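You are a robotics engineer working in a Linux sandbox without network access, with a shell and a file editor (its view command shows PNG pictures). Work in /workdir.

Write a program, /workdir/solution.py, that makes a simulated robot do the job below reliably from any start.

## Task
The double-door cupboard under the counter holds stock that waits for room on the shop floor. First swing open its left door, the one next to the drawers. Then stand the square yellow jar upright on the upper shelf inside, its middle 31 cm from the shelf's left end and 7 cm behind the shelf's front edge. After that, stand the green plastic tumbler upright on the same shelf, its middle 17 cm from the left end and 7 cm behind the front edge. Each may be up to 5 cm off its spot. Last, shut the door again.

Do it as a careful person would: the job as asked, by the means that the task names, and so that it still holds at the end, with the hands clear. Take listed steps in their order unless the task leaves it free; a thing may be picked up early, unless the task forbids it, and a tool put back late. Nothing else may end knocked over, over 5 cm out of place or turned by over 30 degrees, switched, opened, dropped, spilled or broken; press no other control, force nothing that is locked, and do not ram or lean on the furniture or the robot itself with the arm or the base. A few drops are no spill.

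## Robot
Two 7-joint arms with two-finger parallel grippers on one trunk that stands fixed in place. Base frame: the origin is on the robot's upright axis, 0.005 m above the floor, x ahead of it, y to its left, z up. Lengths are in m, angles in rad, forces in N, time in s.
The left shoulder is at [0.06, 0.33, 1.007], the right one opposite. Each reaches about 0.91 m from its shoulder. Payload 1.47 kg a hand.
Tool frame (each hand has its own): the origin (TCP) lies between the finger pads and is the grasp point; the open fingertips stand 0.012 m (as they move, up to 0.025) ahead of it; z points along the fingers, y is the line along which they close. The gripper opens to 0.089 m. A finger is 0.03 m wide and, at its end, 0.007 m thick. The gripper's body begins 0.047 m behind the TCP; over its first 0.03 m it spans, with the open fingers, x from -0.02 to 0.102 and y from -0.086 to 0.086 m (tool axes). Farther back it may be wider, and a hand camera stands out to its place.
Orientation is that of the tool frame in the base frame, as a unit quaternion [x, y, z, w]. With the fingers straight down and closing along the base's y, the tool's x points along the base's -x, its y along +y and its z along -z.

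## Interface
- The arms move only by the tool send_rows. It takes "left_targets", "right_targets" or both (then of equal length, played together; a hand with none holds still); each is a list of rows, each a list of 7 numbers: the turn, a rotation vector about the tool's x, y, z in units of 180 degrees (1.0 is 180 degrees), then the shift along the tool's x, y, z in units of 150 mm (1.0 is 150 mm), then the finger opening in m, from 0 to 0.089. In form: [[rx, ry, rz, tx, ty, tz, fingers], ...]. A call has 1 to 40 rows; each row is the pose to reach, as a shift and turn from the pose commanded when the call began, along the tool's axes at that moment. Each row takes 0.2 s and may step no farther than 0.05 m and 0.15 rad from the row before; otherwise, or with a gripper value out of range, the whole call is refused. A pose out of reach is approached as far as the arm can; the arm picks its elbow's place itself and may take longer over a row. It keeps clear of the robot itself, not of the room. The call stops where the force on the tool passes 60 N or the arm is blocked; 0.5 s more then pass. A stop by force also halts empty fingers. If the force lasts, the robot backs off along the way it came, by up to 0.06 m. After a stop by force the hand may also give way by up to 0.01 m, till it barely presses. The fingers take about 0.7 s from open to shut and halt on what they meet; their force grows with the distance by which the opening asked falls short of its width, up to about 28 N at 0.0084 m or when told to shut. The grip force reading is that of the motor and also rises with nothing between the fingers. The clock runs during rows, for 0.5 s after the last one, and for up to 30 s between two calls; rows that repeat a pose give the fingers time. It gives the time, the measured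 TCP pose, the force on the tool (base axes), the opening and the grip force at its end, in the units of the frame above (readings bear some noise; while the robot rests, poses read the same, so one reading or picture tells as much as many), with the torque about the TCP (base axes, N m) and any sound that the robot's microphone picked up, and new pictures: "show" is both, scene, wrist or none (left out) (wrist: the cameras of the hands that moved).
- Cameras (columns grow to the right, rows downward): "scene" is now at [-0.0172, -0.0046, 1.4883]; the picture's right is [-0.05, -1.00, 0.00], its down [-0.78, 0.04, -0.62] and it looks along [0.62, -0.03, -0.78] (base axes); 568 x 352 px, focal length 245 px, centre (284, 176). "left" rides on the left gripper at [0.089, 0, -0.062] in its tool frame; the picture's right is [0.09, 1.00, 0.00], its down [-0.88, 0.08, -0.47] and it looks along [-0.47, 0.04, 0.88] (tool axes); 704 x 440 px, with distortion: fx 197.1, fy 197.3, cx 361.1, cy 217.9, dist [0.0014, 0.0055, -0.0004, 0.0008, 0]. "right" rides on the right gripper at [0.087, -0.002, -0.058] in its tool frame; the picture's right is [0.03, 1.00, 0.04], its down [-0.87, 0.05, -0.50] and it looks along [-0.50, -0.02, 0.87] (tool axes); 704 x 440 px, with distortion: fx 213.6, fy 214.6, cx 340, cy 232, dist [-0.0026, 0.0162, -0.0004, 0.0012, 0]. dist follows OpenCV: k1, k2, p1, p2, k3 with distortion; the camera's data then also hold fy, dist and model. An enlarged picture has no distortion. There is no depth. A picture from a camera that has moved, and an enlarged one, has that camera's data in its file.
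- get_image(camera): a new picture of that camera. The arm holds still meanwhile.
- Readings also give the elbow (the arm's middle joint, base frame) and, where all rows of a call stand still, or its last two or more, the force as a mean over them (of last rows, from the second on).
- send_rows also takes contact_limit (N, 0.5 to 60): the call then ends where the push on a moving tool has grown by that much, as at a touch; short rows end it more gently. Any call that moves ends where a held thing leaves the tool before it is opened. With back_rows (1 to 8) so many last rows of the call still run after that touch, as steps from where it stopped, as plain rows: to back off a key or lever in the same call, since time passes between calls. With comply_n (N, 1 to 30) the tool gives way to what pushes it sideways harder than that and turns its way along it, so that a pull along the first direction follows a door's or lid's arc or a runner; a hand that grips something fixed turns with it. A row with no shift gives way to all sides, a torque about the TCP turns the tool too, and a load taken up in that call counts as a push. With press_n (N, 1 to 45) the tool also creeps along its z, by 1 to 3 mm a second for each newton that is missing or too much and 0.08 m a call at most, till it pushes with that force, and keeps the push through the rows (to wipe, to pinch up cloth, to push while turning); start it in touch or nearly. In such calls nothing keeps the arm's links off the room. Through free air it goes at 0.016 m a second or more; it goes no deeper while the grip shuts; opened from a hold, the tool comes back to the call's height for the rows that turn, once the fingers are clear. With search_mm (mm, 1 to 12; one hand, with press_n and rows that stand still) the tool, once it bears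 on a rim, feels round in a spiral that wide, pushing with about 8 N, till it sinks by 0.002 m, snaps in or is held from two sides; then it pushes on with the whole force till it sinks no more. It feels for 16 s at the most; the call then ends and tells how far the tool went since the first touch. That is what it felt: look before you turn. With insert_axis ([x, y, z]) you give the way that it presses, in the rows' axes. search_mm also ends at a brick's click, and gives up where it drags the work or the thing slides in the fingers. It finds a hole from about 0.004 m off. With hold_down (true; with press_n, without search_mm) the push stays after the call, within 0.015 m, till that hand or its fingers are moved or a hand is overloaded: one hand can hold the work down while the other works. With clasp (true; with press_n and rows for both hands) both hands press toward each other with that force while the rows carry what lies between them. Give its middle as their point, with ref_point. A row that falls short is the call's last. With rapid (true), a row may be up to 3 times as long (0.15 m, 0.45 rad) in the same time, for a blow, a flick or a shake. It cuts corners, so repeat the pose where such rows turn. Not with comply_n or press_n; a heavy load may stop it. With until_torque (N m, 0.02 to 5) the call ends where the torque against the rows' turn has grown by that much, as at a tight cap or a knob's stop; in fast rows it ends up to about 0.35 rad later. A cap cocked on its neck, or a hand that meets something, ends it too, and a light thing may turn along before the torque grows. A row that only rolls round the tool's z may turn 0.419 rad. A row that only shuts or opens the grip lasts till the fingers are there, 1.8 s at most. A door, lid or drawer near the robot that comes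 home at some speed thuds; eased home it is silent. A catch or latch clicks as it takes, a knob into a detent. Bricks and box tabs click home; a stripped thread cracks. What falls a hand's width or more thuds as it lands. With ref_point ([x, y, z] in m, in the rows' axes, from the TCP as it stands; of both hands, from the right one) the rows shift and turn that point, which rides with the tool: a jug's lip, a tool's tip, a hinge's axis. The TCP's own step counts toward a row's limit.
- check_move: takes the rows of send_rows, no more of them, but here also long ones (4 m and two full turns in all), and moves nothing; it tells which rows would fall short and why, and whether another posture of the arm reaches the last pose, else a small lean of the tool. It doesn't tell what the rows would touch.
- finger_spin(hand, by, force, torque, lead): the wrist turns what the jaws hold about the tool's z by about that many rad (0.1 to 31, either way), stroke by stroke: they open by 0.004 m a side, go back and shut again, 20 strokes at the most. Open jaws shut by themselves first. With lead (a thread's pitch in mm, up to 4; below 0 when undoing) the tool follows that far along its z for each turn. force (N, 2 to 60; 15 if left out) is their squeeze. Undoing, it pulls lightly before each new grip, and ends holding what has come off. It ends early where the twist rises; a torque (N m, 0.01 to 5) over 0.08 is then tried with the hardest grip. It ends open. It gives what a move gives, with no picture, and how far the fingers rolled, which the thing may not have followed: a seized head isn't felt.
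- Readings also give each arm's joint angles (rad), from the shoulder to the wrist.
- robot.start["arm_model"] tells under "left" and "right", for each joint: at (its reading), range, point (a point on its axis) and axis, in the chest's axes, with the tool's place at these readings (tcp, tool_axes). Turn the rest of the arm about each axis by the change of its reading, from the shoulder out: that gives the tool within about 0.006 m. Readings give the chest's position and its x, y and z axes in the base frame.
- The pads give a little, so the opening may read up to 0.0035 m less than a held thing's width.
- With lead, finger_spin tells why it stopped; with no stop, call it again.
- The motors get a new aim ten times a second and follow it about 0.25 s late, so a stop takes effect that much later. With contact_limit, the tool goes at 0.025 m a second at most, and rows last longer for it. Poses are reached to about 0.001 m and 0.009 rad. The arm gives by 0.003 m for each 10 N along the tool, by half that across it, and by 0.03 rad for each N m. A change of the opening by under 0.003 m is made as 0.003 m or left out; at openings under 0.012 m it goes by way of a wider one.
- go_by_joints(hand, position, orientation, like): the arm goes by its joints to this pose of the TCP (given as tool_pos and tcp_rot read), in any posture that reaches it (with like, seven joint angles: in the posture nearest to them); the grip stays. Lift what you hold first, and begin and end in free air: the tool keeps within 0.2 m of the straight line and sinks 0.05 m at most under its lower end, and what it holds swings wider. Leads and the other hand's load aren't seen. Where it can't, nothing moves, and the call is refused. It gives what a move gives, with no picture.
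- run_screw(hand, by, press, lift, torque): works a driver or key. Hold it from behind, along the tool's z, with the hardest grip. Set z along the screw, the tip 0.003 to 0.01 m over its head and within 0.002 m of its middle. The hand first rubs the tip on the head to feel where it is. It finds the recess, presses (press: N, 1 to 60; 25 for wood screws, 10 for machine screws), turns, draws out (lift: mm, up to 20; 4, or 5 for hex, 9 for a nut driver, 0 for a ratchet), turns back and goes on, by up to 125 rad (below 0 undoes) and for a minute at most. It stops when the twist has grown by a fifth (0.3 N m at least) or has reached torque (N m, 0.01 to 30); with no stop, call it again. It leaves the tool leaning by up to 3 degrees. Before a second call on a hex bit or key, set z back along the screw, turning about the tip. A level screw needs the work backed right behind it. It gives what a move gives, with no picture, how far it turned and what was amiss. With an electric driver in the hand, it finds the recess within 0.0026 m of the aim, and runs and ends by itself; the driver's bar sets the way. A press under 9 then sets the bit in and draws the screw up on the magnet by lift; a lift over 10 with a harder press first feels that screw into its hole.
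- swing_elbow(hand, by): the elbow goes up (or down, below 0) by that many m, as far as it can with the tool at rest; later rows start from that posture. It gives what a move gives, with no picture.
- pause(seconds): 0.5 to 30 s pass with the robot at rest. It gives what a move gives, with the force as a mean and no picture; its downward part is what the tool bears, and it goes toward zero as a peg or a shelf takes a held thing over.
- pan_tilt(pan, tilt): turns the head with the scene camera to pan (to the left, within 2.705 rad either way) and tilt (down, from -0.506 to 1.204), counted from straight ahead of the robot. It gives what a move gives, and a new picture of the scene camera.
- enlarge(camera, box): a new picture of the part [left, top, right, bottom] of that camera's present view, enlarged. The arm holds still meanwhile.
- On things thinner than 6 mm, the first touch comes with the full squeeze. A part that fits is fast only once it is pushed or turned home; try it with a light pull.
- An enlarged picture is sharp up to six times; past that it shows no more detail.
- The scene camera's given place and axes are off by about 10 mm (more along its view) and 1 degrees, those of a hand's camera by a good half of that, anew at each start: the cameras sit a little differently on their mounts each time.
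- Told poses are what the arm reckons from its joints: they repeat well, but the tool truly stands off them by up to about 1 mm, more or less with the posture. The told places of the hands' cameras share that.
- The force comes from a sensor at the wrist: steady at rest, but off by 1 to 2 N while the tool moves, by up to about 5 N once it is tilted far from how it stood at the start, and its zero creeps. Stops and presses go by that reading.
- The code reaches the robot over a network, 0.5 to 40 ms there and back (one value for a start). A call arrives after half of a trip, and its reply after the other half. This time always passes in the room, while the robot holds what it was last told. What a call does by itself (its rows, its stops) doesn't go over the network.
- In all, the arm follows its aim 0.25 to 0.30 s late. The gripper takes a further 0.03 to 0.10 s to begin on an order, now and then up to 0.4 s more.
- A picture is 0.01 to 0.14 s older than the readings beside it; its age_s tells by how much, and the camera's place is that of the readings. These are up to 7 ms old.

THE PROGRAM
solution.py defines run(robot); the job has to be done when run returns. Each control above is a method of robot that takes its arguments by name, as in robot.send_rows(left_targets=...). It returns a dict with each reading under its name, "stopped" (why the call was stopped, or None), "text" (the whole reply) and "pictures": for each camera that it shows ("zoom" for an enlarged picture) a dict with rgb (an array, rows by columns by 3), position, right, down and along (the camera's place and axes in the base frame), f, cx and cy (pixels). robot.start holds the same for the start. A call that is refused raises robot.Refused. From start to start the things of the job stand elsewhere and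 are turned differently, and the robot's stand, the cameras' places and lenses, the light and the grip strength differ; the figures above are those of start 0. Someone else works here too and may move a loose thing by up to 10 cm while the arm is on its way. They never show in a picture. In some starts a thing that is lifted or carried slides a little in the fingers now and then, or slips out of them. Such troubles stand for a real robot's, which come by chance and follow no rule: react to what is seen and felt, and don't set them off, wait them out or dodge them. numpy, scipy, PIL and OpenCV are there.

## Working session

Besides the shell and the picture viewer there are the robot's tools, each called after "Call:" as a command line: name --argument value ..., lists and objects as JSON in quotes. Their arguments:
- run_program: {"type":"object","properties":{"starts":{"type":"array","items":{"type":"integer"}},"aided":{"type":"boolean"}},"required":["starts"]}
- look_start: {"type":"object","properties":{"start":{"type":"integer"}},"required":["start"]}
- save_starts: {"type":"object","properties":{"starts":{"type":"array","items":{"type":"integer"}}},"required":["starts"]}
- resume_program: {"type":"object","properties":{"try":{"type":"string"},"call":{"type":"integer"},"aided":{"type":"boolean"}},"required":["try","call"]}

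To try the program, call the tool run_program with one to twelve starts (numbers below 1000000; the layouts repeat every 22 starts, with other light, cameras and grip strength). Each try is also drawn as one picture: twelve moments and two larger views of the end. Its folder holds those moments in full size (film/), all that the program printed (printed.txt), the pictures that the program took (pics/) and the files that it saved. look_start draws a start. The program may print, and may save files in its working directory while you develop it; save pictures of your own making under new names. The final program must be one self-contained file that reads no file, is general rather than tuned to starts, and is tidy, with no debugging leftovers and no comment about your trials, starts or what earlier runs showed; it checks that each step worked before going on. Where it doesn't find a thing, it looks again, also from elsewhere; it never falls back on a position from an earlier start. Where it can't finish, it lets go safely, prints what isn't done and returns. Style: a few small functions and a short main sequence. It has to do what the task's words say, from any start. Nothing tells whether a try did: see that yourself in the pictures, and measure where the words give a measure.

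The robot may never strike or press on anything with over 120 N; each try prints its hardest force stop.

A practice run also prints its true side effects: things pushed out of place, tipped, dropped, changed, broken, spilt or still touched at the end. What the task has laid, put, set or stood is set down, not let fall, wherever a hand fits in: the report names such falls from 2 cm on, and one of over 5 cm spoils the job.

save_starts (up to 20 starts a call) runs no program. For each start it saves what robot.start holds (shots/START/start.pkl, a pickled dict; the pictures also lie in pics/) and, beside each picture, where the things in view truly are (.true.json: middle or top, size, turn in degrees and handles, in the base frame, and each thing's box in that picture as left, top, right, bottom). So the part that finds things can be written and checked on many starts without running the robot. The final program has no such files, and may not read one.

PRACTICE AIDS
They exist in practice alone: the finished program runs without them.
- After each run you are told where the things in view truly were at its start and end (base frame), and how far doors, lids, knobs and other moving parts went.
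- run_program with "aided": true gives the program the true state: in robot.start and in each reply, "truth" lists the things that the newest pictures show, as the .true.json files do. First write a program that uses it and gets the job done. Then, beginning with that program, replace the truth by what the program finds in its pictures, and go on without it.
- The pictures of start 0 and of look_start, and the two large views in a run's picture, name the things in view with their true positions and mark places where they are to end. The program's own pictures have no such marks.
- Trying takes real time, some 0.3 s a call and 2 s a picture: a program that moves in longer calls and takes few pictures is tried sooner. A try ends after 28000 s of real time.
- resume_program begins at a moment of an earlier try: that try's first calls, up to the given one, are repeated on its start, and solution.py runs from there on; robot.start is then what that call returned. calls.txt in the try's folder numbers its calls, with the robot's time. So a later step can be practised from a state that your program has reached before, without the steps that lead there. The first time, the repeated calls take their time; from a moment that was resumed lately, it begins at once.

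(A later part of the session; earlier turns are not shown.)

View /workdir/dev/m.png

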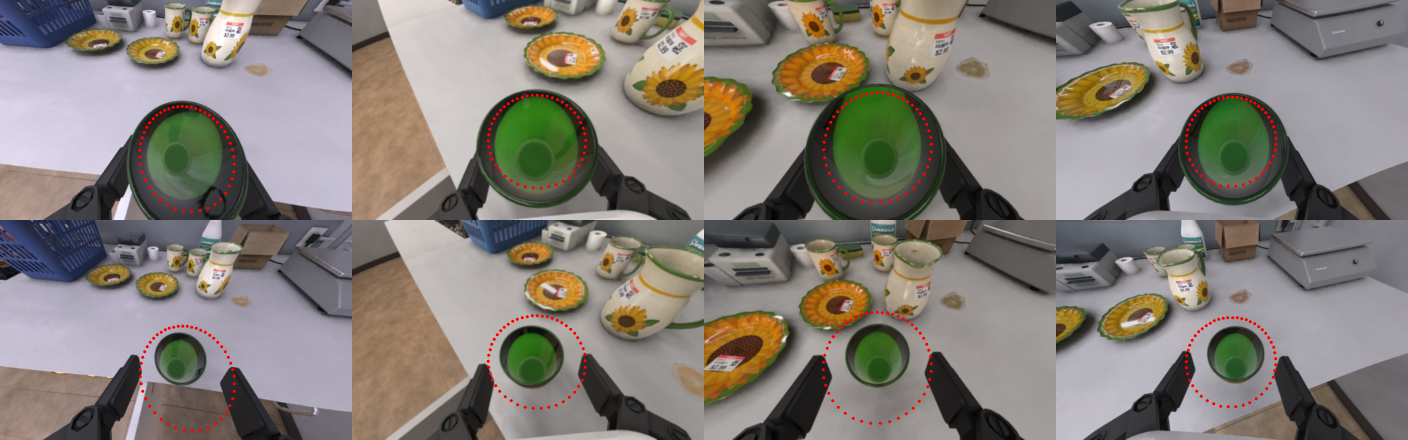

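```bash
cd /workdir/dev && wc -l p*.py && cat p1_arm.py p2_plan.py
```

```text
   89 p1_arm.py
  262 p2_plan.py
  128 p3_body.py
  413 p4_eyes.py
   23 p4_truth.py
  357 p5_job.py
   17 p8_tip.py
   56 p9_log.py
 1345 total
"""Open the cupboard's left door, stand the jar and the tumbler on the upper shelf, shut the door.

Cupboard frame: the origin is on the left door's hinge, level with the counter top;
x runs to the right along the front, y into the cupboard, z up.
"""
from dataclasses import dataclass, replace

import cv2
import numpy as np
from scipy.interpolate import interp1d
from scipy.ndimage import gaussian_filter, map_coordinates, maximum_filter, maximum_filter1d, median_filter
from scipy.optimize import least_squares
from scipy.spatial.transform import Rotation

HANDS = ("right", "left")
UP = np.array([0.0, 0.0, 1.0])
OPEN = 0.089

# The arm's links as capsules: (joints that move it, one end, other end, radius),
# measured from the shoulder with the arm folded as in FOLDED.
FOLDED = np.array([0, 0, 0, np.pi, 0, 0, 0])
LINKS = [
    (0, (0, 0, -.24), (0, 0, -.13), .060),
    (1, (0, 0, -.06), (0, -.01, -.005), .055),
    (2, (0, .075, 0), (0, .075, .11), .050),
    (2, (0, 0, .115), (0, 0, .17), .048),
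    (3, (0, 0, .235), (.052, .005, .293), .046),
    (4, (.052, -.07, .293), (.13, -.065, .235), .043),
    (4, (.13, 0, .23), (.13, 0, .115), .043),
    (5, (.13, -.02, .065), (.13, -.055, .025), .036),
    (5, (.13, -.06, -.015), (.13, -.06, -.05), .042),
    (6, (.13, 0, -.05), (.17, 0, -.05), .045),
    (6, (.206, 0, -.04), (.206, 0, -.12), .043),
]
# The gripper's body and camera as balls in the tool frame: (x, y, z, radius).
PALM = [(0, 0, -.135, .044), (0, .02, -.10, .038), (0, -.02, -.10, .038), (0, .022, -.068, .025),
        (0, -.022, -.068, .025), (.055, 0, -.105, .016), (.089, 0, -.068, .024)]


def turn_z(angle):
    return Rotation.from_rotvec(np.multiply.outer(angle, UP)).as_matrix()


def unit(v):
    return v / np.linalg.norm(v, axis=-1, keepdims=True)


def bearing(offset):
    return np.arctan2(offset[1], offset[0])


def finger_balls(opening):
    """Both fingers as balls in the tool frame, the two tips last."""
    half, ahead = opening / 2, .013 * (1 - (opening / OPEN) ** 2)
    finger = [(half + .024, ahead - .06, .02), (half + .006, ahead - .028, .017),
              (half + .002, ahead - .001, .015)]
    return [(0, side * y, z, r) for y, z, r in finger for side in (1, -1)]


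class Arm:
    """Kinematics and shape of one arm, for many postures at once."""

    def __init__(self, start, hand):
        model, chest = start["arm_model"][hand], np.array(start["chest position"])
        self.low, self.high = np.array(model["range"]).T
        self.zero, self.axes = np.array(model["at"]), unit(np.array(model["axis"]))
        self.points = model["point"] + chest
        self.tcp, self.tool = model["tcp"] + chest, np.array(model["tool_axes"]).T
        self.signs = np.array([-1, 1, -1, 1, -1, 1, -1]) if hand == "left" else np.ones(7)
        mirror = [1, self.signs[0], 1]
        rot, shift = (a[0] for a in self.frames(FOLDED[None]))
        balls = [(k, rot[k].T @ (self.points[0] + p * mirror - shift[k]), r) for k, a, b, r in LINKS
                 for p in np.linspace(a, b, 2 + int(np.linalg.norm(np.subtract(a, b)) / .06))]
        self.link, self.centres, self.radii = (np.array(column) for column in zip(*balls))

    def frames(self, q):
        turns = Rotation.from_rotvec(((q - self.zero)[..., None] * self.axes).reshape(-1, 3))
        turns = turns.as_matrix().reshape(-1, 7, 3, 3)
        rot, shift = [np.tile(np.eye(3), (len(q), 1, 1))], [np.zeros((len(q), 3))]
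        for k, point in enumerate(self.points):
            rot.append(rot[k] @ turns[:, k])
            shift.append(shift[k] + (rot[k] - rot[k + 1]) @ point)
        return np.stack(rot, 1), np.stack(shift, 1)

    def forward(self, q):
        """The tool's position and axes, and the centres of the links' balls."""
        rot, shift = self.frames(np.atleast_2d(q))
        centres = np.einsum("nbij,bj->nbi", rot[:, self.link], self.centres) + shift[:, self.link]
        return rot[:, 7] @ self.tcp + shift[:, 7], rot[:, 7] @ self.tool, centres


# ---------------------------------------------------------------- the room

DOOR_WIDTH, DOOR_THICKNESS = .447, .018
HANDLE = np.array([.402, -.040, -.153])
SHELF_CORNER = np.array([.021, .034, -.380])
SPOTS = {"jar": SHELF_CORNER + [.31, .07, 0], "tumbler": SHELF_CORNER + [.17, .07, 0]}

# Boxes (low corner, high corner) in the base frame, the cupboard frame and the door's frame.
TRUNK = {"plate": ((-.25, -.48, .68), (.18, .48, .74)), "mast": ((-.16, -.07, 0), (-.02, .07, 1.6)),
         "head": ((-.16, -.1, 1.4), (.04, .1, 1.6)), "pedestal": ((-.1, -.1, 0), (.1, .1, .7))}
FURNITURE = {
    "counter": ((-2, -.025, -.055), (.92, .7, 0)),
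    "drawers": ((-2, 0, -1), (.021, .7, 0)),
    "drawer pulls": ((-.38, -.035, -.6), (-.24, 0, 0)),
    "right door": ((.449, 0, -1), (.9, .7, 0)),
    "right handle": ((.485, -.047, -.23), (.505, 0, -.075)),
    "shelf": ((0, .018, -1), (.9, .7, -.38)),
    "back": ((0, .4, -1), (.9, .7, 0)),
    "wall": ((1.12, -3, -1), (2, 1, 2)),
    "scale": ((.578, .31, 0), (1.2, .7, .125)),
    "scale front": ((.578, .245, 0), (1.2, .7, .05)),
    "plates": ((-.45, .23, 0), (.1, .7, .04)),
    "jug": ((.07, .29, 0), (.26, .7, .2)),
    "basket": ((-2, .25, 0), (-.33, .7, .35)),
    "back row": ((-2, .47, 0), (2, .8, 2)),
}
DOOR = {"door": ((0, 0, -.76), (DOOR_WIDTH, DOOR_THICKNESS, -.03)),
        "handle": ((.393, -.047, -.23), (.411, 0, -.075))}


@dataclass
class Frame:
    origin: np.ndarray
    turn: float

    def to_base(self, point, door=0.0):
        """A point of the cupboard, or of its door when that is open by the given angle."""
        return self.origin + (turn_z(self.turn - door) @ np.asarray(point)[..., None])[..., 0]

    def from_base(self, points, door=0.0):
        return (points - self.origin) @ turn_z(self.turn - door)


@dataclass
class Thing:
    """The jar or the tumbler; if it has a tilt, it lies with its top toward its turn."""
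    foot: np.ndarray
    width: float
    height: float
    turn: float = 0.0
    tilt: float = 0.0

    @property
    def axes(self):
        return Rotation.from_euler("yz", [self.tilt, self.turn]).as_matrix()

    def on_axis(self, height):
        return self.foot + np.multiply.outer(height, self.axes[:, 2])


def box_gap(points, low, high):
    x, y, z = (np.maximum(a - points[..., k], points[..., k] - b) for k, (a, b) in enumerate(zip(low, high)))
    outside = np.sqrt(np.maximum(x, 0) ** 2 + np.maximum(y, 0) ** 2 + np.maximum(z, 0) ** 2)
    return outside + np.minimum(np.maximum(np.maximum(x, y), z), 0)


def ball_gaps(a, a_radii, b, b_radii):
    """The gap from each ball of a to the nearest ball of b."""
    squares = (a * a).sum(-1)[..., None] + (b * b).sum(-1)[..., None, :] - 2 * a @ np.swapaxes(b, -1, -2)
    return (np.sqrt(np.maximum(squares, 0)) - b_radii).min(-1) - a_radii


class Room:
    """What is known of the surroundings."""

    def __init__(self):
        self.cupboard, self.door, self.things = None, 0.0, {}

    def gaps(self, points, door):
        """The distance from the points to each obstacle, by its name."""
        groups = [(points, TRUNK)]
        if self.cupboard is None:
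            groups.append((points, {"unknown": ((.25, -2, 0), (2, 2, 1.03))}))
        else:
            groups += [(self.cupboard.from_base(points), FURNITURE), (self.cupboard.from_base(points, door), DOOR)]
        for name, thing in self.things.items():
            half = thing.width / 2
            groups.append(((points - thing.foot) @ thing.axes, {name: ((-half, -half, 0), (half, half, thing.height))}))
        return {name: box_gap(local, *box) for local, boxes in groups for name, box in boxes.items()}

    def hides(self, eye, point):
        gaps = self.gaps(np.linspace(eye, point, 100), self.door)
        return any(gaps[name].min() < 0 for name in ("counter", "drawers", "right door", "door"))


# ---------------------------------------------------------------- planning

def tool_axes(heading, pitch):
    """Level jaws, the camera on top, the fingers pitched down from the heading."""
    c, s = np.cos(pitch), np.sin(pitch)
    return turn_z(heading) @ np.array([[s, 0, c], [0, -1, 0], [c, 0, -s]])


@dataclass
class Goal:
    """Points for the tool to pass, and how it should be turned on the way."""
    points: np.ndarray
    heading: float
    pitch: float
    back: tuple = (0.0,)           # how far the TCP stays behind each point, along the fingers
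    firm: tuple = (30, 30, .5)     # how much the pitch, level jaws and the heading matter
    steady: float = 20.0           # how much it matters that the tool doesn't turn
    opening: float = OPEN
    door: np.ndarray = None        # the door's angle at each point, if it moves
    touch: tuple = ()              # the obstacles that the fingers may touch
    frame: np.ndarray = None       # the axes in which heading and pitch count, if not the base's

    def misses(self, tcp, axes):
        return tcp + np.reshape(self.back, (-1, 1)) * axes[..., 2] - self.points

    def errors(self, tcp, axes):
        off = (axes if self.frame is None else self.frame.T @ axes) - tool_axes(self.heading, self.pitch)
        pitch, level, heading = self.firm
        return np.concatenate([300 * self.misses(tcp, axes), off[..., 2, :] * [pitch, level, pitch],
                               off[..., :2, 1] * heading], -1)


@dataclass
class Plan:
    hand: str
    goal: Goal
    path: np.ndarray
    cost: float


def optimise(paths, terms, low, high, pinned=()):
    """Gauss-Newton on several joint paths at once; returns them with their costs.

    terms(q) gives the errors of each posture, and features that should change little along a path.
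    """
    count, steps, _ = paths.shape
    change = np.diff(np.eye(steps), axis=0)
    couplings = np.eye(steps), change.T @ change
    inertia = np.diag(np.repeat([1e12 if k in pinned else 1 for k in range(steps)], 7))
    nudges = 1e-5 * np.eye(8, 7, -1)[:, None, None]
    for damping in np.r_[np.ones(15), np.geomspace(1, 300, 25)]:
        hessian, slope = damping * inertia, 0
        for values, coupling in zip(terms(paths + nudges), couplings):
            jacobian = np.moveaxis(values[1:] - values[0], 0, 2) / 1e-5
            flat = jacobian.reshape(count, 7 * steps, -1)
            hessian = hessian + flat @ flat.transpose(0, 2, 1) * np.kron(coupling, np.ones((7, 7)))
            slope = slope + jacobian @ (coupling @ values[0])[..., None]
        step = np.linalg.solve(hessian, -slope.reshape(count, -1, 1)).reshape(paths.shape)
        longest = np.abs(step).max((1, 2), keepdims=True)
        paths = np.clip(paths + step * .5 / np.maximum(longest, .5), low, high)
    errors, features = terms(paths)
    return paths, (errors ** 2).sum(2).mean(1) + (np.diff(features, axis=1) ** 2).sum((1, 2)) / steps


class Planner:
    """Finds joint paths for one arm that keep clear of the room, of itself and of the other arm."""

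    random = np.random.default_rng(0)

    def __init__(self, hand, arm, room, other, load):
        self.hand, self.arm, self.room, self.other, self.load = hand, arm, room, other, load
        self.low, self.high = arm.low + .06, arm.high - .06
        self.low[3], self.high[5] = .55, 2.2

    def survey(self, q, opening, door=None, touch=()):
        """The tool's pose in each posture, and the free space round each ball of the arm."""
        tcp, axes, links = (a.reshape(q.shape[:-1] + a.shape[1:]) for a in self.arm.forward(q.reshape(-1, 7)))
        hand = np.array(self.load + PALM + finger_balls(opening))
        centres = np.concatenate([links, tcp[..., None, :] + hand[:, :3] @ np.swapaxes(axes, -1, -2)], -2)
        radii = np.r_[self.arm.radii + .01, hand[:, 3]]
        fixed, upper, lower = np.searchsorted(self.arm.link, [2, 4, 5])
        gaps = ball_gaps(centres[..., fixed:, :], radii[fixed:] + .02, *self.other)
        own = ball_gaps(centres[..., lower:, :], radii[lower:], centres[..., :upper, :], radii[:upper])
        gaps[..., lower - fixed:] = np.minimum(gaps[..., lower - fixed:], own)
        for name, gap in self.room.gaps(centres[..., fixed:, :], self.room.door if door is None else door).items():
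            if name in touch:
                gap[..., -(4 if name in DOOR else len(hand)):] = 1.0
            gaps = np.minimum(gaps, gap - radii[fixed:])
        return tcp, axes, gaps

    def discomfort(self, q, gaps):
        near_end = np.maximum(.25 - np.minimum(q - self.low, self.high - q), 0)
        return np.concatenate([20 * np.maximum(.03 - gaps, 0), 100 * np.maximum(.01 - gaps, 0),
                               3 * near_end, .2 * q[..., 2::2]], -1)

    def seeds(self, point, count):
        q = self.random.uniform([-.6, -.3, -.8, 1.2, -1.2, -1.2, -.8], [.6, 1.2, .8, 2.7, 1.2, .8, .8], (count, 7))
        q[:, 0] += bearing(point - self.arm.points[0])
        return q * self.arm.signs

    def follow(self, goal, like=None):
        """The best path through the goal's points, in postures like the given ones or in any; else None."""
        def terms(q):
            tcp, axes, gaps = self.survey(q, goal.opening, goal.door, goal.touch)
            return (np.concatenate([goal.errors(tcp, axes), self.discomfort(q, gaps)], -1),
                    np.concatenate([1.5 * q, goal.steady * axes.reshape(q.shape[:-1] + (9,))], -1))

        if (np.linalg.norm(goal.points - self.arm.points[0], axis=1) - goal.back).max() > .91:
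            return None
        seeds = self.seeds(goal.points.mean(0), 8)[:, None] if like is None else like
        paths, costs = optimise(seeds + np.zeros((1, len(goal.points), 7)), terms, self.low, self.high)
        tcp, axes, gaps = self.survey(paths, goal.opening, goal.door, goal.touch)
        good = gaps.min((1, 2)) > (.005 if like is None else .001)
        good &= np.abs(goal.misses(tcp, axes)).max((1, 2)) < (.002 if like is None else .003)
        good &= np.abs(np.diff(paths, axis=1)).max((1, 2), initial=0) < .7
        best = np.argmin(np.where(good, costs, np.inf))
        return Plan(self.hand, goal, paths[best], costs[best]) if good[best] else None

    def route(self, start, end, opening, choosy=True):
        """Postures that lead from start to end by straight joint moves, if possible without sagging or tilting."""
        places, ends, gaps = self.survey(np.array([start, end]), opening)
        least, lowest = np.minimum(gaps.min(0) - .003, .01 if choosy else .004), choosy * places[:, 2].min()
        upright = choosy and bool(self.load) and np.abs(ends[0, 2] - ends[1, 2]).max() < .06

        def terms(q):
            tcp, axes, gaps = self.survey(q, opening)
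            tilt, sag = upright * (axes[..., 2, :] - ends[1, 2]), np.maximum(lowest - tcp[..., 2:], 0)
            return (np.concatenate([15 * tilt, 50 * sag, self.discomfort(q, gaps - .015)], -1),
                    np.concatenate([10 * q, 40 * tcp], -1))

        def straight(a, b, margin):
            tcp, axes, gaps = self.survey(np.linspace(a, b, 3 + int(np.abs(a - b).max() / .02)), opening)
            bulge = np.abs(tcp - np.linspace(tcp[0], tcp[-1], len(tcp))).max()
            tilt = upright * np.abs(axes[:, 2] - ends[1, 2]).max()
            needed = np.maximum(np.minimum(gaps[[0, -1]].min(0) - .004, margin), least)
            return (gaps > needed).all() and bulge < .04 and tilt < .08 and tcp[:, 2].min() > lowest - .012

        def corners(path):
            for k in range(len(path) - 1, 0, -1):
                if straight(path[0], path[k], .015 if k > 1 else 0):
                    rest = corners(path[k:]) if k < len(path) - 1 else []
                    return None if rest is None else [path[k]] + rest
            return None

        if straight(start, end, .015):
            return [end]
        for via in self.detours(start, end):
            path = np.vstack([np.linspace(start, via, 20, endpoint=False), np.linspace(via, end, 21)])
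            found = corners(optimise(path[None], terms, self.low, self.high, pinned=(0, 40))[0][0])
            if found:
                return found
        return self.route(start, end, opening, False) if choosy else None

    def detours(self, start, end):
        """Postures to try half way: the middle, then ones with the hand raised over the furniture."""
        middle = (start + end) / 2
        yield middle
        tcp, axes, _ = self.arm.forward(np.array([start, end]))
        for _ in range(5):
            offset = tcp[0] + self.random.uniform(0, 1) * (tcp[1] - tcp[0]) - self.arm.points[0]
            heading = bearing(offset) + self.random.uniform(-.3, .3)
            point = self.arm.points[0] + turn_z(heading) @ self.random.uniform([.35, 0, -.05], [.55, 0, .2])
            plan = self.follow(Goal(point[None], heading, -np.arcsin(axes[1, 2, 2])), middle)
            if plan:
                yield plan.path[0]
```

```bash
cd /workdir/dev && cat p3_body.py p4_eyes.py
```

```text
# ---------------------------------------------------------------- moving

REST = np.array([0, -1.1, 0, 2.75, 0, .4, 0])
GIVE = .00025  # m that the arm yields for each newton


class Trouble(Exception):
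    """A step did not work."""


@dataclass
class Load:
    """A thing in a hand: the fingers' pitch and opening on it, and its shape as balls in the tool frame."""
    name: str
    thing: Thing
    pitch: float
    opening: float
    balls: list


class Body:
    """The robot: its latest readings, what its hands hold, and its moves."""

    def __init__(self, robot, room):
        self.robot, self.room, self.reading = robot, room, dict(robot.start)
        self.arms = {hand: Arm(robot.start, hand) for hand in HANDS}
        self.grip, self.loads, self.fallen = dict.fromkeys(HANDS, OPEN), {}, set()

    def call(self, control, **arguments):
        try:
            reply = getattr(self.robot, control)(**arguments)
        except self.robot.Refused as refusal:
            raise Trouble(f"{control} was refused: {refusal}") from refusal
        self.reading.update(reply)
        return reply

    def pose(self, hand):
        axes = Rotation.from_quat(self.reading[hand + "_tcp_rot"]).as_matrix()
        return np.array(self.reading[hand + "_tool_pos"]), axes

    def height(self, hand):
        return self.reading[hand + "_tool_pos"][2]

    def joints(self, hand):
        return np.array(self.reading[hand + "_joint angles"])

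    def opening(self, hand):
        return self.reading[hand + "_opening"]

    def strays(self, hand, q):
        return np.abs(self.joints(hand) - q).max()

    def holds(self, hand):
        return hand in self.loads and self.grip[hand] == 0 and self.opening(hand) > .6 * self.loads[hand].opening

    def balls(self, hand):
        tcp, axes, links = (a[0] for a in self.arms[hand].forward(self.joints(hand)))
        gripper = np.array(PALM + finger_balls(self.opening(hand)))
        return np.vstack([links, tcp + gripper[:, :3] @ axes.T]), np.r_[self.arms[hand].radii, gripper[:, 3]]

    def planner(self, hand, laden=True):
        load = self.loads[hand].balls if laden and self.holds(hand) else []
        return Planner(hand, self.arms[hand], self.room, self.balls(HANDS[1 - HANDS.index(hand)]), load)

    def go(self, hand, q):
        tcp, axes, _ = self.arms[hand].forward(q)
        stopped = self.call("go_by_joints", hand=hand, position=tcp[0].tolist(), like=q.tolist(),
                            orientation=Rotation.from_matrix(axes[0]).as_quat().tolist())["stopped"]
        if stopped:
            raise Trouble(stopped)

    def travel(self, hand, q, replans=2):
        """Go through free air to a posture; a load is carried slowly."""
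        if self.strays(hand, q) < .03:
            return
        route = self.planner(hand).route(self.joints(hand), q, self.opening(hand))
        if route is None:
            raise Trouble(f"there is no clear way for the {hand} arm")
        for corner in route:
            if self.holds(hand):
                self.trace(hand, np.linspace(self.joints(hand), corner, 2 + int(self.strays(hand, corner) / .25))[1:])
            else:
                self.go(hand, corner)
            if replans and self.strays(hand, corner) > .3 and corner is not route[-1]:
                return self.travel(hand, q, replans - 1)

    def turn_aside(self, swing, pan, tilt):
        """Swing the resting arms to the left as far as there is room, and turn the head."""
        for hand in HANDS:
            sweep = np.linspace(self.joints(hand), REST + swing * self.arms[hand].signs * np.eye(7)[0], 12)
            clear = np.minimum.accumulate(self.planner(hand).survey(sweep, OPEN)[2].min(1)) > .01
            if clear.any():
                self.travel(hand, sweep[clear][-1])
        self.call("pan_tilt", pan=pan, tilt=min(tilt, 1.2))

    def glide(self, hand, position, axes, step=.02, **options):
        """Move in a straight line to a pose; returns why it stopped early, or None."""
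        (tcp, tool), force = self.pose(hand), np.array(self.reading[hand + "_contact_force"])
        if np.linalg.norm(force[:2]) > 6:
            tcp = tcp - GIVE * force
        turn, shift = Rotation.from_matrix(tool.T @ axes).as_rotvec(), (position - tcp) @ tool
        count = min(1 + int(max(np.linalg.norm(shift) / step, np.linalg.norm(turn) / .1)), 40)
        rows = [np.r_[share * turn / np.pi, share * shift / .15, self.grip[hand]].tolist()
                for share in np.arange(1, count + 1) / count]
        return self.call("send_rows", **{hand + "_targets": rows}, **options)["stopped"]

    def shift(self, hand, offset, step=.02, **options):
        tcp, axes = self.pose(hand)
        return self.glide(hand, tcp + offset, axes, step, **options)

    def trace(self, hand, path, step=.02, slack=.15, **options):
        """Glide along planned postures, and bring the elbow back to the plan where it strays."""
        for q, tcp, axes in zip(path, *self.arms[hand].forward(path)[:2]):
            stopped = self.glide(hand, tcp, axes, step, **options)
            if stopped:
                raise Trouble(stopped)
            if self.strays(hand, q) > slack:
                self.go(hand, q)

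    def set_fingers(self, hand, opening):
        self.grip[hand] = opening
        self.call("send_rows", **{hand + "_targets": [[0, 0, 0, 0, 0, 0, opening]] * 2})


def cheapest(plans):
    return min(filter(None, plans), key=lambda plan: plan.cost, default=None)


# ---------------------------------------------------------------- seeing

CAMERAS = ("scene", "right", "left")
MOUNT_SPREAD = np.repeat([[.012, .02], [.007, .01], [.007, .01]], 3, axis=1)
COUNTER_HEIGHT, COUNTER_EDGE, DOOR_TOP, DOOR_BOTTOM = .9, -.0205, -.03, -.751
# Straight edges of the shut cupboard: (kind, one end, other end).
CUPBOARD_EDGES = {
    "counter front": ("step", (-.55, COUNTER_EDGE, -.002), (.88, COUNTER_EDGE, -.002)),
    "counter underside": ("step", (-.55, COUNTER_EDGE, -.028), (.88, COUNTER_EDGE, -.028)),
    "counter end": ("step", (.91, 0, 0), (.91, .2, 0)),
    "lower edge": ("step", (.02, 0, DOOR_BOTTOM), (.88, 0, DOOR_BOTTOM)),
    "left edge": ("step", (-.61, 0, -.08), (-.61, 0, -.72)),
    "right edge": ("step", (.8975, 0, -.08), (.8975, 0, -.72)),
    "hinge crack": ("crack", (-.004, 0, -.08), (-.004, 0, -.72)),
    "middle crack": ("crack", (.448, 0, -.08), (.448, 0, -.72)),
}
# Where things may stand: the counter top and the front of the shelf.
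SURFACES = [((-.3, 0, 0), (.9, .5, 0)), ((.05, .04, -.38), (.45, .35, -.38))]
PAD_HALF_WIDTH, PAD_TIP = .015, .011
# The strength of each kind of edge, from the log colours before, on and after it.
EDGE_KINDS = {
    "step": lambda before, on, after: np.linalg.norm(after - before, axis=-1),
    "crack": lambda before, on, after: (np.minimum(before, after) - on).sum(-1),
    "finger": lambda before, on, after: (np.exp(after) - np.exp(before)).mean(-1) / 100,
    "jar": lambda before, on, after: 2 * (np.exp(after @ [-.5, -.5, 1]) - np.exp(before @ [-.5, -.5, 1])),
    "tumbler": lambda before, on, after: (np.exp(after) - np.exp(before)) @ [.6, -.2, .6] / 60,
}


def grid(*ranges):
    return np.stack(np.meshgrid(*ranges, indexing="ij"), -1)


def pieces(a, b, count):
    """A line cut into short pieces: their beginnings and their ends."""
    points = np.linspace(a, b, count + 1)
    return np.array([points[:-1], points[1:]])


class View:
    """One picture, its camera, and the part of it that the robot's own arms cover."""

    def __init__(self, camera, picture, body, mounts):
        self.camera, self.mounts, self.index = camera, mounts, CAMERAS.index(camera)
        self.position = np.array(picture["position"])
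        self.axes = np.array([picture[key] for key in ("right", "down", "along")])
        self.focus = np.array([picture["f"], picture.get("fy", picture["f"])])
        self.centre = np.array([picture["cx"], picture["cy"]]) - .5
        self.lens = np.array(picture.get("dist", np.zeros(5)), float)
        self.rgb = cv2.GaussianBlur(np.float32(picture["rgb"]), (0, 0), .7)
        self.shade = np.log(self.rgb + 12)
        if camera in HANDS:
            self.tool, self.opening = body.pose(camera), body.opening(camera)
        self.free = self.uncovered(body)

    def project(self, points, mounts=None):
        mount = (self.mounts if mounts is None else mounts)[self.index]
        local = ((points - self.position) @ self.axes.T - mount[:3]) @ cv2.Rodrigues(mount[3:])[0]
        x, y = (np.clip(local[..., k] / np.maximum(local[..., 2], 1e-4), -9, 9) for k in (0, 1))
        k1, k2, p1, p2, k3 = self.lens
        r2 = np.minimum(x * x + y * y, 1.2 * ((self.centre / self.focus) ** 2).sum())
        gain = 1 + r2 * (k1 + r2 * (k2 + r2 * k3)) + 2 * (p1 * y + p2 * x)
        return np.stack([x * gain + p2 * r2, y * gain + p1 * r2], -1) * self.focus + self.centre

    def shows(self, points):
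        return sample(self.free, self.project(points)) > .99

    def uncovered(self, body):
        shapes = [grid(*np.linspace(*TRUNK["plate"], 8).T)] if self.camera == "scene" else []
        ball = unit(grid(*[[-1, -.4, .4, 1]] * 3))
        for hand in HANDS:
            if hand != self.camera:
                shapes += [centre + (radius + .012) * ball for centre, radius in zip(*body.balls(hand))]
                continue
            (tcp, axes), half = self.tool, self.opening / 2
            finger = grid([-.016, .016], [half - .001, half + .012], [-.035, .026 - .013 * (self.opening / OPEN) ** 2])
            linkage = grid([-.02, .02], [half - .005, .09], [-.07, -.032])
            palm = grid([-.021, .021], [0, .04], [-.1, -.046])
            shapes += [tcp + part * [1, side, 1] @ axes.T for part in (finger, linkage, palm) for side in (1, -1)]
        free = np.ones(self.rgb.shape[:2], np.float32)
        for shape in shapes:
            ahead = shape[(shape - self.position) @ self.axes[2] > .01]
            if len(ahead) > 2:
                cv2.fillConvexPoly(free, cv2.convexHull(np.int32(self.project(ahead).round())), 0)
        return free


def sample(image, pixels):
    """An image's values at any array of pixels; zero outside it."""
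    if image.ndim == 3:
        return np.stack([sample(image[..., k], pixels) for k in range(image.shape[2])], -1)
    return map_coordinates(image, [pixels[..., 1], pixels[..., 0]], order=1)


def match_edge(view, kind, ends, reach):
    """Search across short pieces of an expected edge; returns where it is, its normals, and how sure that is."""
    middle, along = ends.mean(0), unit(ends[1] - ends[0] + 1e-9)
    normal = along[:, ::-1] * [1, -1]
    offsets = np.arange(-reach - 2, reach + 2.01, .25)
    pixels = middle[:, None] + offsets[:, None] * normal[:, None]
    profile = np.mean([sample(view.shade, pixels + k * along[:, None]) for k in (-3, -1.5, 0, 1.5, 3)], 0)
    span = 8 if kind == "crack" else 4
    response = EDGE_KINDS[kind](*(np.roll(profile, k, axis=1)[:, 8:-8] for k in (span, 0, -span)))
    peaks = response * (response >= maximum_filter1d(response, 5))
    best = (peaks * np.exp(-.5 * (offsets[8:-8] / reach) ** 2)).argmax(1)
    sure = np.clip(response[np.arange(len(best)), best] / .1 - .3, 0, 1)
    free = np.ones_like(view.free) if kind == "finger" else view.free
    return middle + offsets[8 + best, None] * normal, normal, sure * (sample(free, pixels).min(1) > .5)


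def fit_edges(edges, guess, expected, spread, reaches):
    """Adjust parameters until the edges that they draw lie on edges in the pictures.

    edges(parameters) lists (view, kind, draw), where draw(parameters) gives the pixels of an edge's pieces.
    Returns the parameters and, for each edge, how many of its pieces were matched.
    """
    def misses(values):
        return [((draw(values).mean(0) - found) * normal).sum(1) for draw, found, normal, _ in matches]

    def errors(values):
        tamed = [sure * miss / (1 + (miss / (.2 * reach)) ** 2) ** .35
                 for (*_, sure), miss in zip(matches, misses(values))]
        return np.concatenate(tamed + [2 * (values - expected) / spread])

    for reach in reaches:
        matches = [(draw, *match_edge(view, kind, draw(guess), reach)) for view, kind, draw in edges(guess)]
        guess = least_squares(errors, guess, x_scale=spread, max_nfev=12).x
    return guess, [sure @ (np.abs(miss) < 1.5) for (*_, sure), miss in zip(matches, misses(guess))]


def finger_edges(view):
    """The lower edges and the tips of a hand's own pads, drawn for any mount of its camera."""
    (tcp, axes), edges = view.tool, []
    for side in (1, -1):
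        y = side * view.opening / 2
        ends = np.hstack([pieces((-PAD_HALF_WIDTH, y, -.025), (-PAD_HALF_WIDTH, y, PAD_TIP - .003), 12),
                          pieces((.003 - PAD_HALF_WIDTH, y, PAD_TIP), (PAD_HALF_WIDTH - .003, y, PAD_TIP), 12)])
        edges.append(tcp + ends[::side] @ axes.T)
    return view, "finger", lambda values: view.project(np.hstack(edges), values[-18:].reshape(3, 6))


def cupboard_edge(view, name):
    """One edge of the cupboard, drawn for any place and turn of it and any mounts of the cameras."""
    kind, a, b = CUPBOARD_EDGES[name]
    ends = pieces(a, b, int(np.linalg.norm(np.subtract(a, b)) / .03))
    return view, kind, lambda values: view.project(Frame(values[:3], values[3]).to_base(ends), values[4:].reshape(3, 6))


def line_strengths(views, kind, lines):
    """How much of an edge the pictures show along each of many parallel lines, 4 mm apart."""
    total = 0
    for view in views:
        pixels = view.project(lines)
        shade, seen = sample(view.shade, pixels), sample(view.free, pixels) > .99
        response = EDGE_KINDS[kind](shade[:-4], shade[2:-2], shade[4:]) * seen[:-4] * seen[4:]
        total = total + maximum_filter1d(maximum_filter1d(np.clip(response - .04, 0, .15), 3, axis=0).sum(1), 11)
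    return np.pad(gaussian_filter(total, 2), 2, mode="edge")


def search_cupboard(views):
    """A first guess at the cupboard: its front from the level edges, then its hinge from the upright ones."""
    turns, depths, along = np.radians(np.arange(-170, -10)), np.arange(.3, 1.2, .004), np.arange(-1.2, 1.6, .004)

    def level(turn, y, z):
        lines = grid(along[::15], depths + y, [COUNTER_HEIGHT + z])[:, :, 0].swapaxes(0, 1)
        return line_strengths(views, "step", lines @ turn_z(turn).T)

    def upright(kind, x):
        return line_strengths(views, kind, front.to_base(grid(along + x, [0], np.linspace(-.08, -.72, 25))[:, 0]))

    fronts = np.array([level(turn, COUNTER_EDGE, 0) + level(turn, 0, DOOR_BOTTOM) for turn in turns])
    i, j = np.unravel_index(np.argmax(fronts - median_filter(fronts, (1, 61))), fronts.shape)
    front = Frame(turn_z(turns[i]) @ [0, depths[j], COUNTER_HEIGHT], turns[i])
    hinges = sum(upright(kind, a[0]) for kind, a, b in CUPBOARD_EDGES.values() if a[2] != b[2])
    drawer_pulls, plain_door = upright("step", -.31), maximum_filter1d(upright("step", .17), 45)
    return Frame(front.to_base([along[np.argmax(hinges + drawer_pulls - 2 * plain_door)], 0, 0]), front.turn)


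# Each thing as convex parts made of rings: (share of its height, share of its width, roundness).
SHAPES = {"jar": [[(0, .9, .25), (.04, 1, .25), (.78, 1, .25), (.83, .94, .35)],
                  [(.85, .79, 1), (.95, .835, 1), (.985, .835, 1), (1, .79, 1)]],
          "tumbler": [[(0, .68, 1), (.3, .88, 1), (.6, .96, 1), (1, 1, 1)]]}
USUAL_SIZE = {"jar": (.08, .118), "tumbler": (.078, .11)}
# A thing on its side: its tilt, and the height of its foot's middle as a share of its width.
LYING = {"jar": (np.pi / 2, .5), "tumbler": (1.52, .4)}
TINTS = {"jar": lambda r, g, b: g - b - 4 * np.maximum(g - r, 0),
         "tumbler": lambda r, g, b: 2 * (g - np.maximum(r, b))}


def surface(part, thing, count=48):
    """Points on the rings of one part of a thing."""
    around = turn_z((np.arange(count) + .5) * 2 * np.pi / count)[:, :, 0]
    rings = [thing.width / 2 * width * (roundness * around + (1 - roundness) * np.sign(around))
             + thing.height * height * UP for height, width, roundness in part]
    return np.vstack(rings) @ thing.axes.T + thing.foot


def likeness(views, name, model, places):
    """How well the pictures show the thing's colour and a rough outline of it at each of the places, from 0 to 1."""
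    shape = np.vstack([surface(part, model, 12) for part in SHAPES[name]])
    around = turn_z(np.arange(20) * np.pi / 10)[:, :2, 0]
    coloured, outlined, shown = 0, 0, 4
    for view in views:
        pixels = view.project(places[..., None, :] + shape)
        outline = np.take_along_axis(pixels, (pixels @ around.T).argmax(-2)[..., None], -2)
        middle = pixels.mean(-2, keepdims=True)
        rings = middle + np.multiply.outer([.2, .5, .8, 1.25], outline - middle)
        shade, seen = sample(view.shade, rings), (sample(view.free, rings) > .99).all(0)
        if seen.any():
            shade -= np.median(shade[3, seen] - shade[3, seen].mean(-1, keepdims=True), axis=0)
        coloured += (np.clip(TINTS[name](*np.moveaxis(shade[:3], -1, 0)) * 2 - .2, 0, 1).mean(0) * seen).sum(-1)
        outlined += (np.clip(EDGE_KINDS[name](shade[2], None, shade[3]) * 2, 0, 1) * seen).sum(-1)
        shown += seen.sum(-1)
    return gaussian_filter(np.sqrt(coloured / shown) * outlined / shown, .7)


def likely_places(views, room, name, models):
    """The models moved to those few places on the counter and the shelf where they best suit the pictures."""
    found = []
    for low, high in SURFACES:
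        places = room.cupboard.to_base(grid(*map(np.arange, low, np.add(high, .001), [.008] * 3))[:, :, 0])
        for model in models:
            scores = likeness(views, name, model, places)
            peaks = (scores == maximum_filter(scores, 9)) & (scores > .3)
            found += zip(scores[peaks], [replace(model, foot=model.foot + place) for place in places[peaks]])
    return [thing for _, thing in sorted(found, key=lambda pair: -pair[0])[:5]]


def outline_edges(view, name, guess, tilt):
    """The pieces of a thing's outline in one picture, drawn for any place, size and turn."""
    def corners(values):
        return view.project(np.vstack([surface(part, Thing(values[:3], *values[3:], tilt)) for part in SHAPES[name]]))

    pixels, blends = np.float32(corners(guess)), []
    parts = np.split(np.arange(len(pixels)), len(SHAPES[name]))
    hulls = [part[cv2.convexHull(pixels[part], returnPoints=False)[:, 0]] for part in parts]
    for hull in hulls:
        loop = np.r_[hull, hull[0]]
        lengths = np.r_[0, np.cumsum(np.linalg.norm(np.diff(pixels[loop], axis=0), axis=1) + .001)]
        stops = interp1d(lengths / lengths[-1], np.eye(len(pixels))[loop], axis=0)(np.linspace(0, 1, 61))
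        blends += [(a, b) for a, b in zip(stops, stops[1:]) if all(
            other is hull or cv2.pointPolygonTest(pixels[other], tuple((a + b) / 2 @ pixels), False) < 0
            for other in hulls)]
    blends = np.swapaxes(blends, 0, 1)
    return view, name, lambda values: blends @ corners(values)


def fit_thing(views, name, thing, size_spread):
    """Fit a thing's outline to the pictures; returns it with the share of its outline that was matched."""
    def edges(values):
        return [outline_edges(view, name, values, thing.tilt) for view in views]

    reach = max(view.focus[0] * .015 / np.linalg.norm(thing.on_axis(thing.height) - view.position) for view in views)
    reaches, spread = np.geomspace(max(reach, 6), 3, 4), np.array([.1, .1, .001, size_spread, 1.3 * size_spread, 3])
    fits = []
    for turn in thing.turn + np.radians([0, 18, -18, 36, -36] if name == "jar" and not thing.tilt else [0]):
        guess = np.r_[thing.foot, thing.width, thing.height, turn]
        fits.append(fit_edges(edges, guess, guess, spread, reaches))
    values, matched = max(fits, key=lambda fit: sum(fit[1]))
    shown = sum(sample(view.free, draw(values).mean(0)).sum() for view, _, draw in edges(values))
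    return Thing(values[:3], *values[3:], thing.tilt), sum(matched) / max(shown, 40)


def mouth(name, thing):
    """Points round the inside of a thing's rim."""
    return surface([(1, .8 * SHAPES[name][-1][-1][1], 1)], thing)


def bare_share(view, name, points):
    """The share of some points of the tool frame where a picture is bright but lacks the thing's colour."""
    tcp, axes = view.tool
    pixels = view.project(tcp + points @ axes.T)
    shade = sample(view.shade, pixels[sample(view.free, pixels) > .99])
    return ((TINTS[name](*shade.T) < .25) & (shade.min(1) > np.log(60))).sum() / max(len(shade), 1)


def fit_cupboard(views, cupboard):
    """Fit the cupboard and the cameras' mounts together; returns both, or None if its main edges don't show.

    It begins from several heights, since the counter slab's lower edge can pass for its upper one.
    """
    def fit_from(height):
        guess = np.r_[cupboard.origin[:2], height, cupboard.turn, views[0].mounts.ravel()]
        expected = np.r_[guess[:4], np.zeros(18)]
        for height_spread, reaches in ((.0003, (12, 8, 5)), (.01, (4, 3))):
            spread = np.r_[.1, .1, height_spread, .1, MOUNT_SPREAD.ravel()]
            guess, counts = fit_edges(lambda _: edges, guess, expected, spread, reaches)
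        return guess, counts

    fingers = [finger_edges(view) for view in views if view.camera in HANDS and view.opening > OPEN - .003]
    standoff = {"counter front": -1, "counter end": -1, "counter underside": .25}
    chosen = [(name, view) for name in CUPBOARD_EDGES for view in views
              if -cupboard.from_base(view.position)[1] > standoff.get(name, .1)]
    edges = [cupboard_edge(view, name) for name, view in chosen] + fingers
    fits = [fit_from(COUNTER_HEIGHT + off) for off in (-.01, 0, .01)]
    values, matched = max(fits, key=lambda fit: sum(fit[1]) - ((fit[0][2] - COUNTER_HEIGHT) / .003) ** 2)
    for needed in ("counter front", "hinge crack", "middle crack"):
        if sum(count for (name, _), count in zip(chosen, matched) if name == needed) < 12:
            return None
    return Frame(values[:3], values[3]), values[4:].reshape(3, 6)


def edge_support(view, kind, ends):
    """How many of an edge's pieces lie on an edge in the picture, and how many are in view."""
    pixels = view.project(ends)
    found, _, sure = match_edge(view, kind, pixels, 2)
    return sure @ np.exp(-.4 * ((found - pixels.mean(0)) ** 2).sum(1)), view.shows(ends.mean(0)).sum()


def door_angle(view, cupboard, expected):
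    """How far the door is open in a picture, or None if that doesn't show."""
    def support(angle):
        near = DOOR_THICKNESS * (cupboard.from_base(view.position, angle)[1] > 0)
        far = DOOR_THICKNESS - near
        ends = np.hstack([pieces((.06, near, DOOR_TOP), (DOOR_WIDTH, near, DOOR_TOP), 8),
                          pieces((.06, far, DOOR_TOP), (DOOR_WIDTH, far, DOOR_TOP), 8),
                          pieces((DOOR_WIDTH, far, DOOR_TOP), (DOOR_WIDTH, far, DOOR_BOTTOM), 20),
                          pieces((DOOR_WIDTH, near, DOOR_BOTTOM), (.06, near, DOOR_BOTTOM), 16)])
        return edge_support(view, "step", cupboard.to_base(ends, angle))[0]

    matched, shown = edge_support(view, "crack", cupboard.to_base(pieces(*CUPBOARD_EDGES["middle crack"][1:], 20)))
    if matched > .5 * max(shown, 10):
        return 0.0
    angles = np.radians(np.arange(11, 115, .5))
    scores = np.array([support(angle) for angle in angles]) + 6 * (np.abs(angles - expected) < .06)
    return angles[scores.argmax()] if scores.max() > 22 else None


class Eyes:
    """Looks for things, and enters what it finds in the room."""

    def __init__(self, body):
        self.body, self.room = body, body.room
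        self.mounts = np.zeros((3, 6))
        self.cupboard_views, self.sizes = [], {}

    def look(self, *cameras):
        return [View(camera, self.body.call("get_image", camera=camera)["pictures"][camera], self.body, self.mounts)
                for camera in cameras]

    def look_around(self, what, find, *cameras):
        """Call find on new pictures, with the arms and the head turned elsewhere each time, until it succeeds."""
        pan, tilt = self.body.reading["head pan, tilt"]
        found = find(self.look(*cameras))
        for swing, nod in [(-.5, -.1), (.5, -.1), (-.9, .1), (.9, .1)]:
            if not found:
                self.body.turn_aside(swing, pan + swing / 3, tilt + nod)
                found = find(self.look(*cameras))
                self.body.turn_aside(0, pan, tilt)
        if not found:
            raise Trouble(f"the {what} is not to be seen")

    def find_cupboard(self):
        def find(views):
            fingers = [finger_edges(view) for view in views if view.camera in HANDS]
            self.mounts.flat = fit_edges(lambda _: fingers, np.zeros(18), 0, MOUNT_SPREAD.ravel(), (40, 20, 8, 3))[0]
            return self.refine_cupboard(views, search_cupboard(self.cupboard_views + views))
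        self.look_around("cupboard", find, *CAMERAS)

    def refine_cupboard(self, views, guess):
        self.cupboard_views += views
        fit = fit_cupboard(self.cupboard_views, guess)
        if fit:
            self.room.cupboard, self.mounts[:] = fit
            self.sizes.clear()
            for thing in self.room.things.values():
                thing.foot = self.room.cupboard.to_base(guess.from_base(thing.foot))
        return bool(fit)

    def find_door(self):
        def find(views):
            angle = door_angle(views[0], self.room.cupboard, self.room.door)
            if angle is not None and (angle == 0 or abs(angle - self.room.door) > .06):
                self.room.door = angle
            return angle is not None
        self.look_around("door", find, "scene")
        return self.room.door

    def find_things(self, names):
        def find(views):
            missing[:] = [name for name in missing if not self.locate(views, name)]
            return not missing
        missing = list(names)
        self.look_around(" or the ".join(names), find, *CAMERAS)

    def guesses(self, views, name):
        """Where the thing may be: first as last seen or standing elsewhere, then lying."""
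        (width, height), (tilt, lift) = self.sizes.get(name, USUAL_SIZE[name]), LYING[name]
        known = [self.room.things[name]] if name in self.room.things else []
        yield known + likely_places(views, self.room, name, [Thing(0 * UP, width, height)])
        lying = [Thing(lift * width * UP, width, height, turn, tilt) for turn in np.radians(range(0, 360, 30))]
        yield likely_places(views, self.room, name, lying)

    def locate(self, views, name):
        """The thing in these pictures, or None; it takes a better match if it lies or is far from where it was."""
        best, needed, known = None, .55, self.room.things.get(name)
        for guesses in self.guesses(views, name):
            for guess in guesses:
                showing = [view for view in views if view.shows(surface(SHAPES[name][0], guess)).mean() > .2
                           and not self.room.hides(view.position, guess.on_axis(guess.height / 2))]
                if showing:
                    thing, matched = fit_thing(showing, name, guess, .002 if name in self.sizes else .006)
                    matched -= .16 * (thing.tilt > 0) + .16 * (np.linalg.norm(thing.foot - (known or thing).foot) > .14)
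                    if matched > needed:
                        best, needed = thing, matched
            if needed > .75:
                self.sizes[name] = best.width, best.height
                break
        if best:
            self.room.things[name] = best
        return best
```

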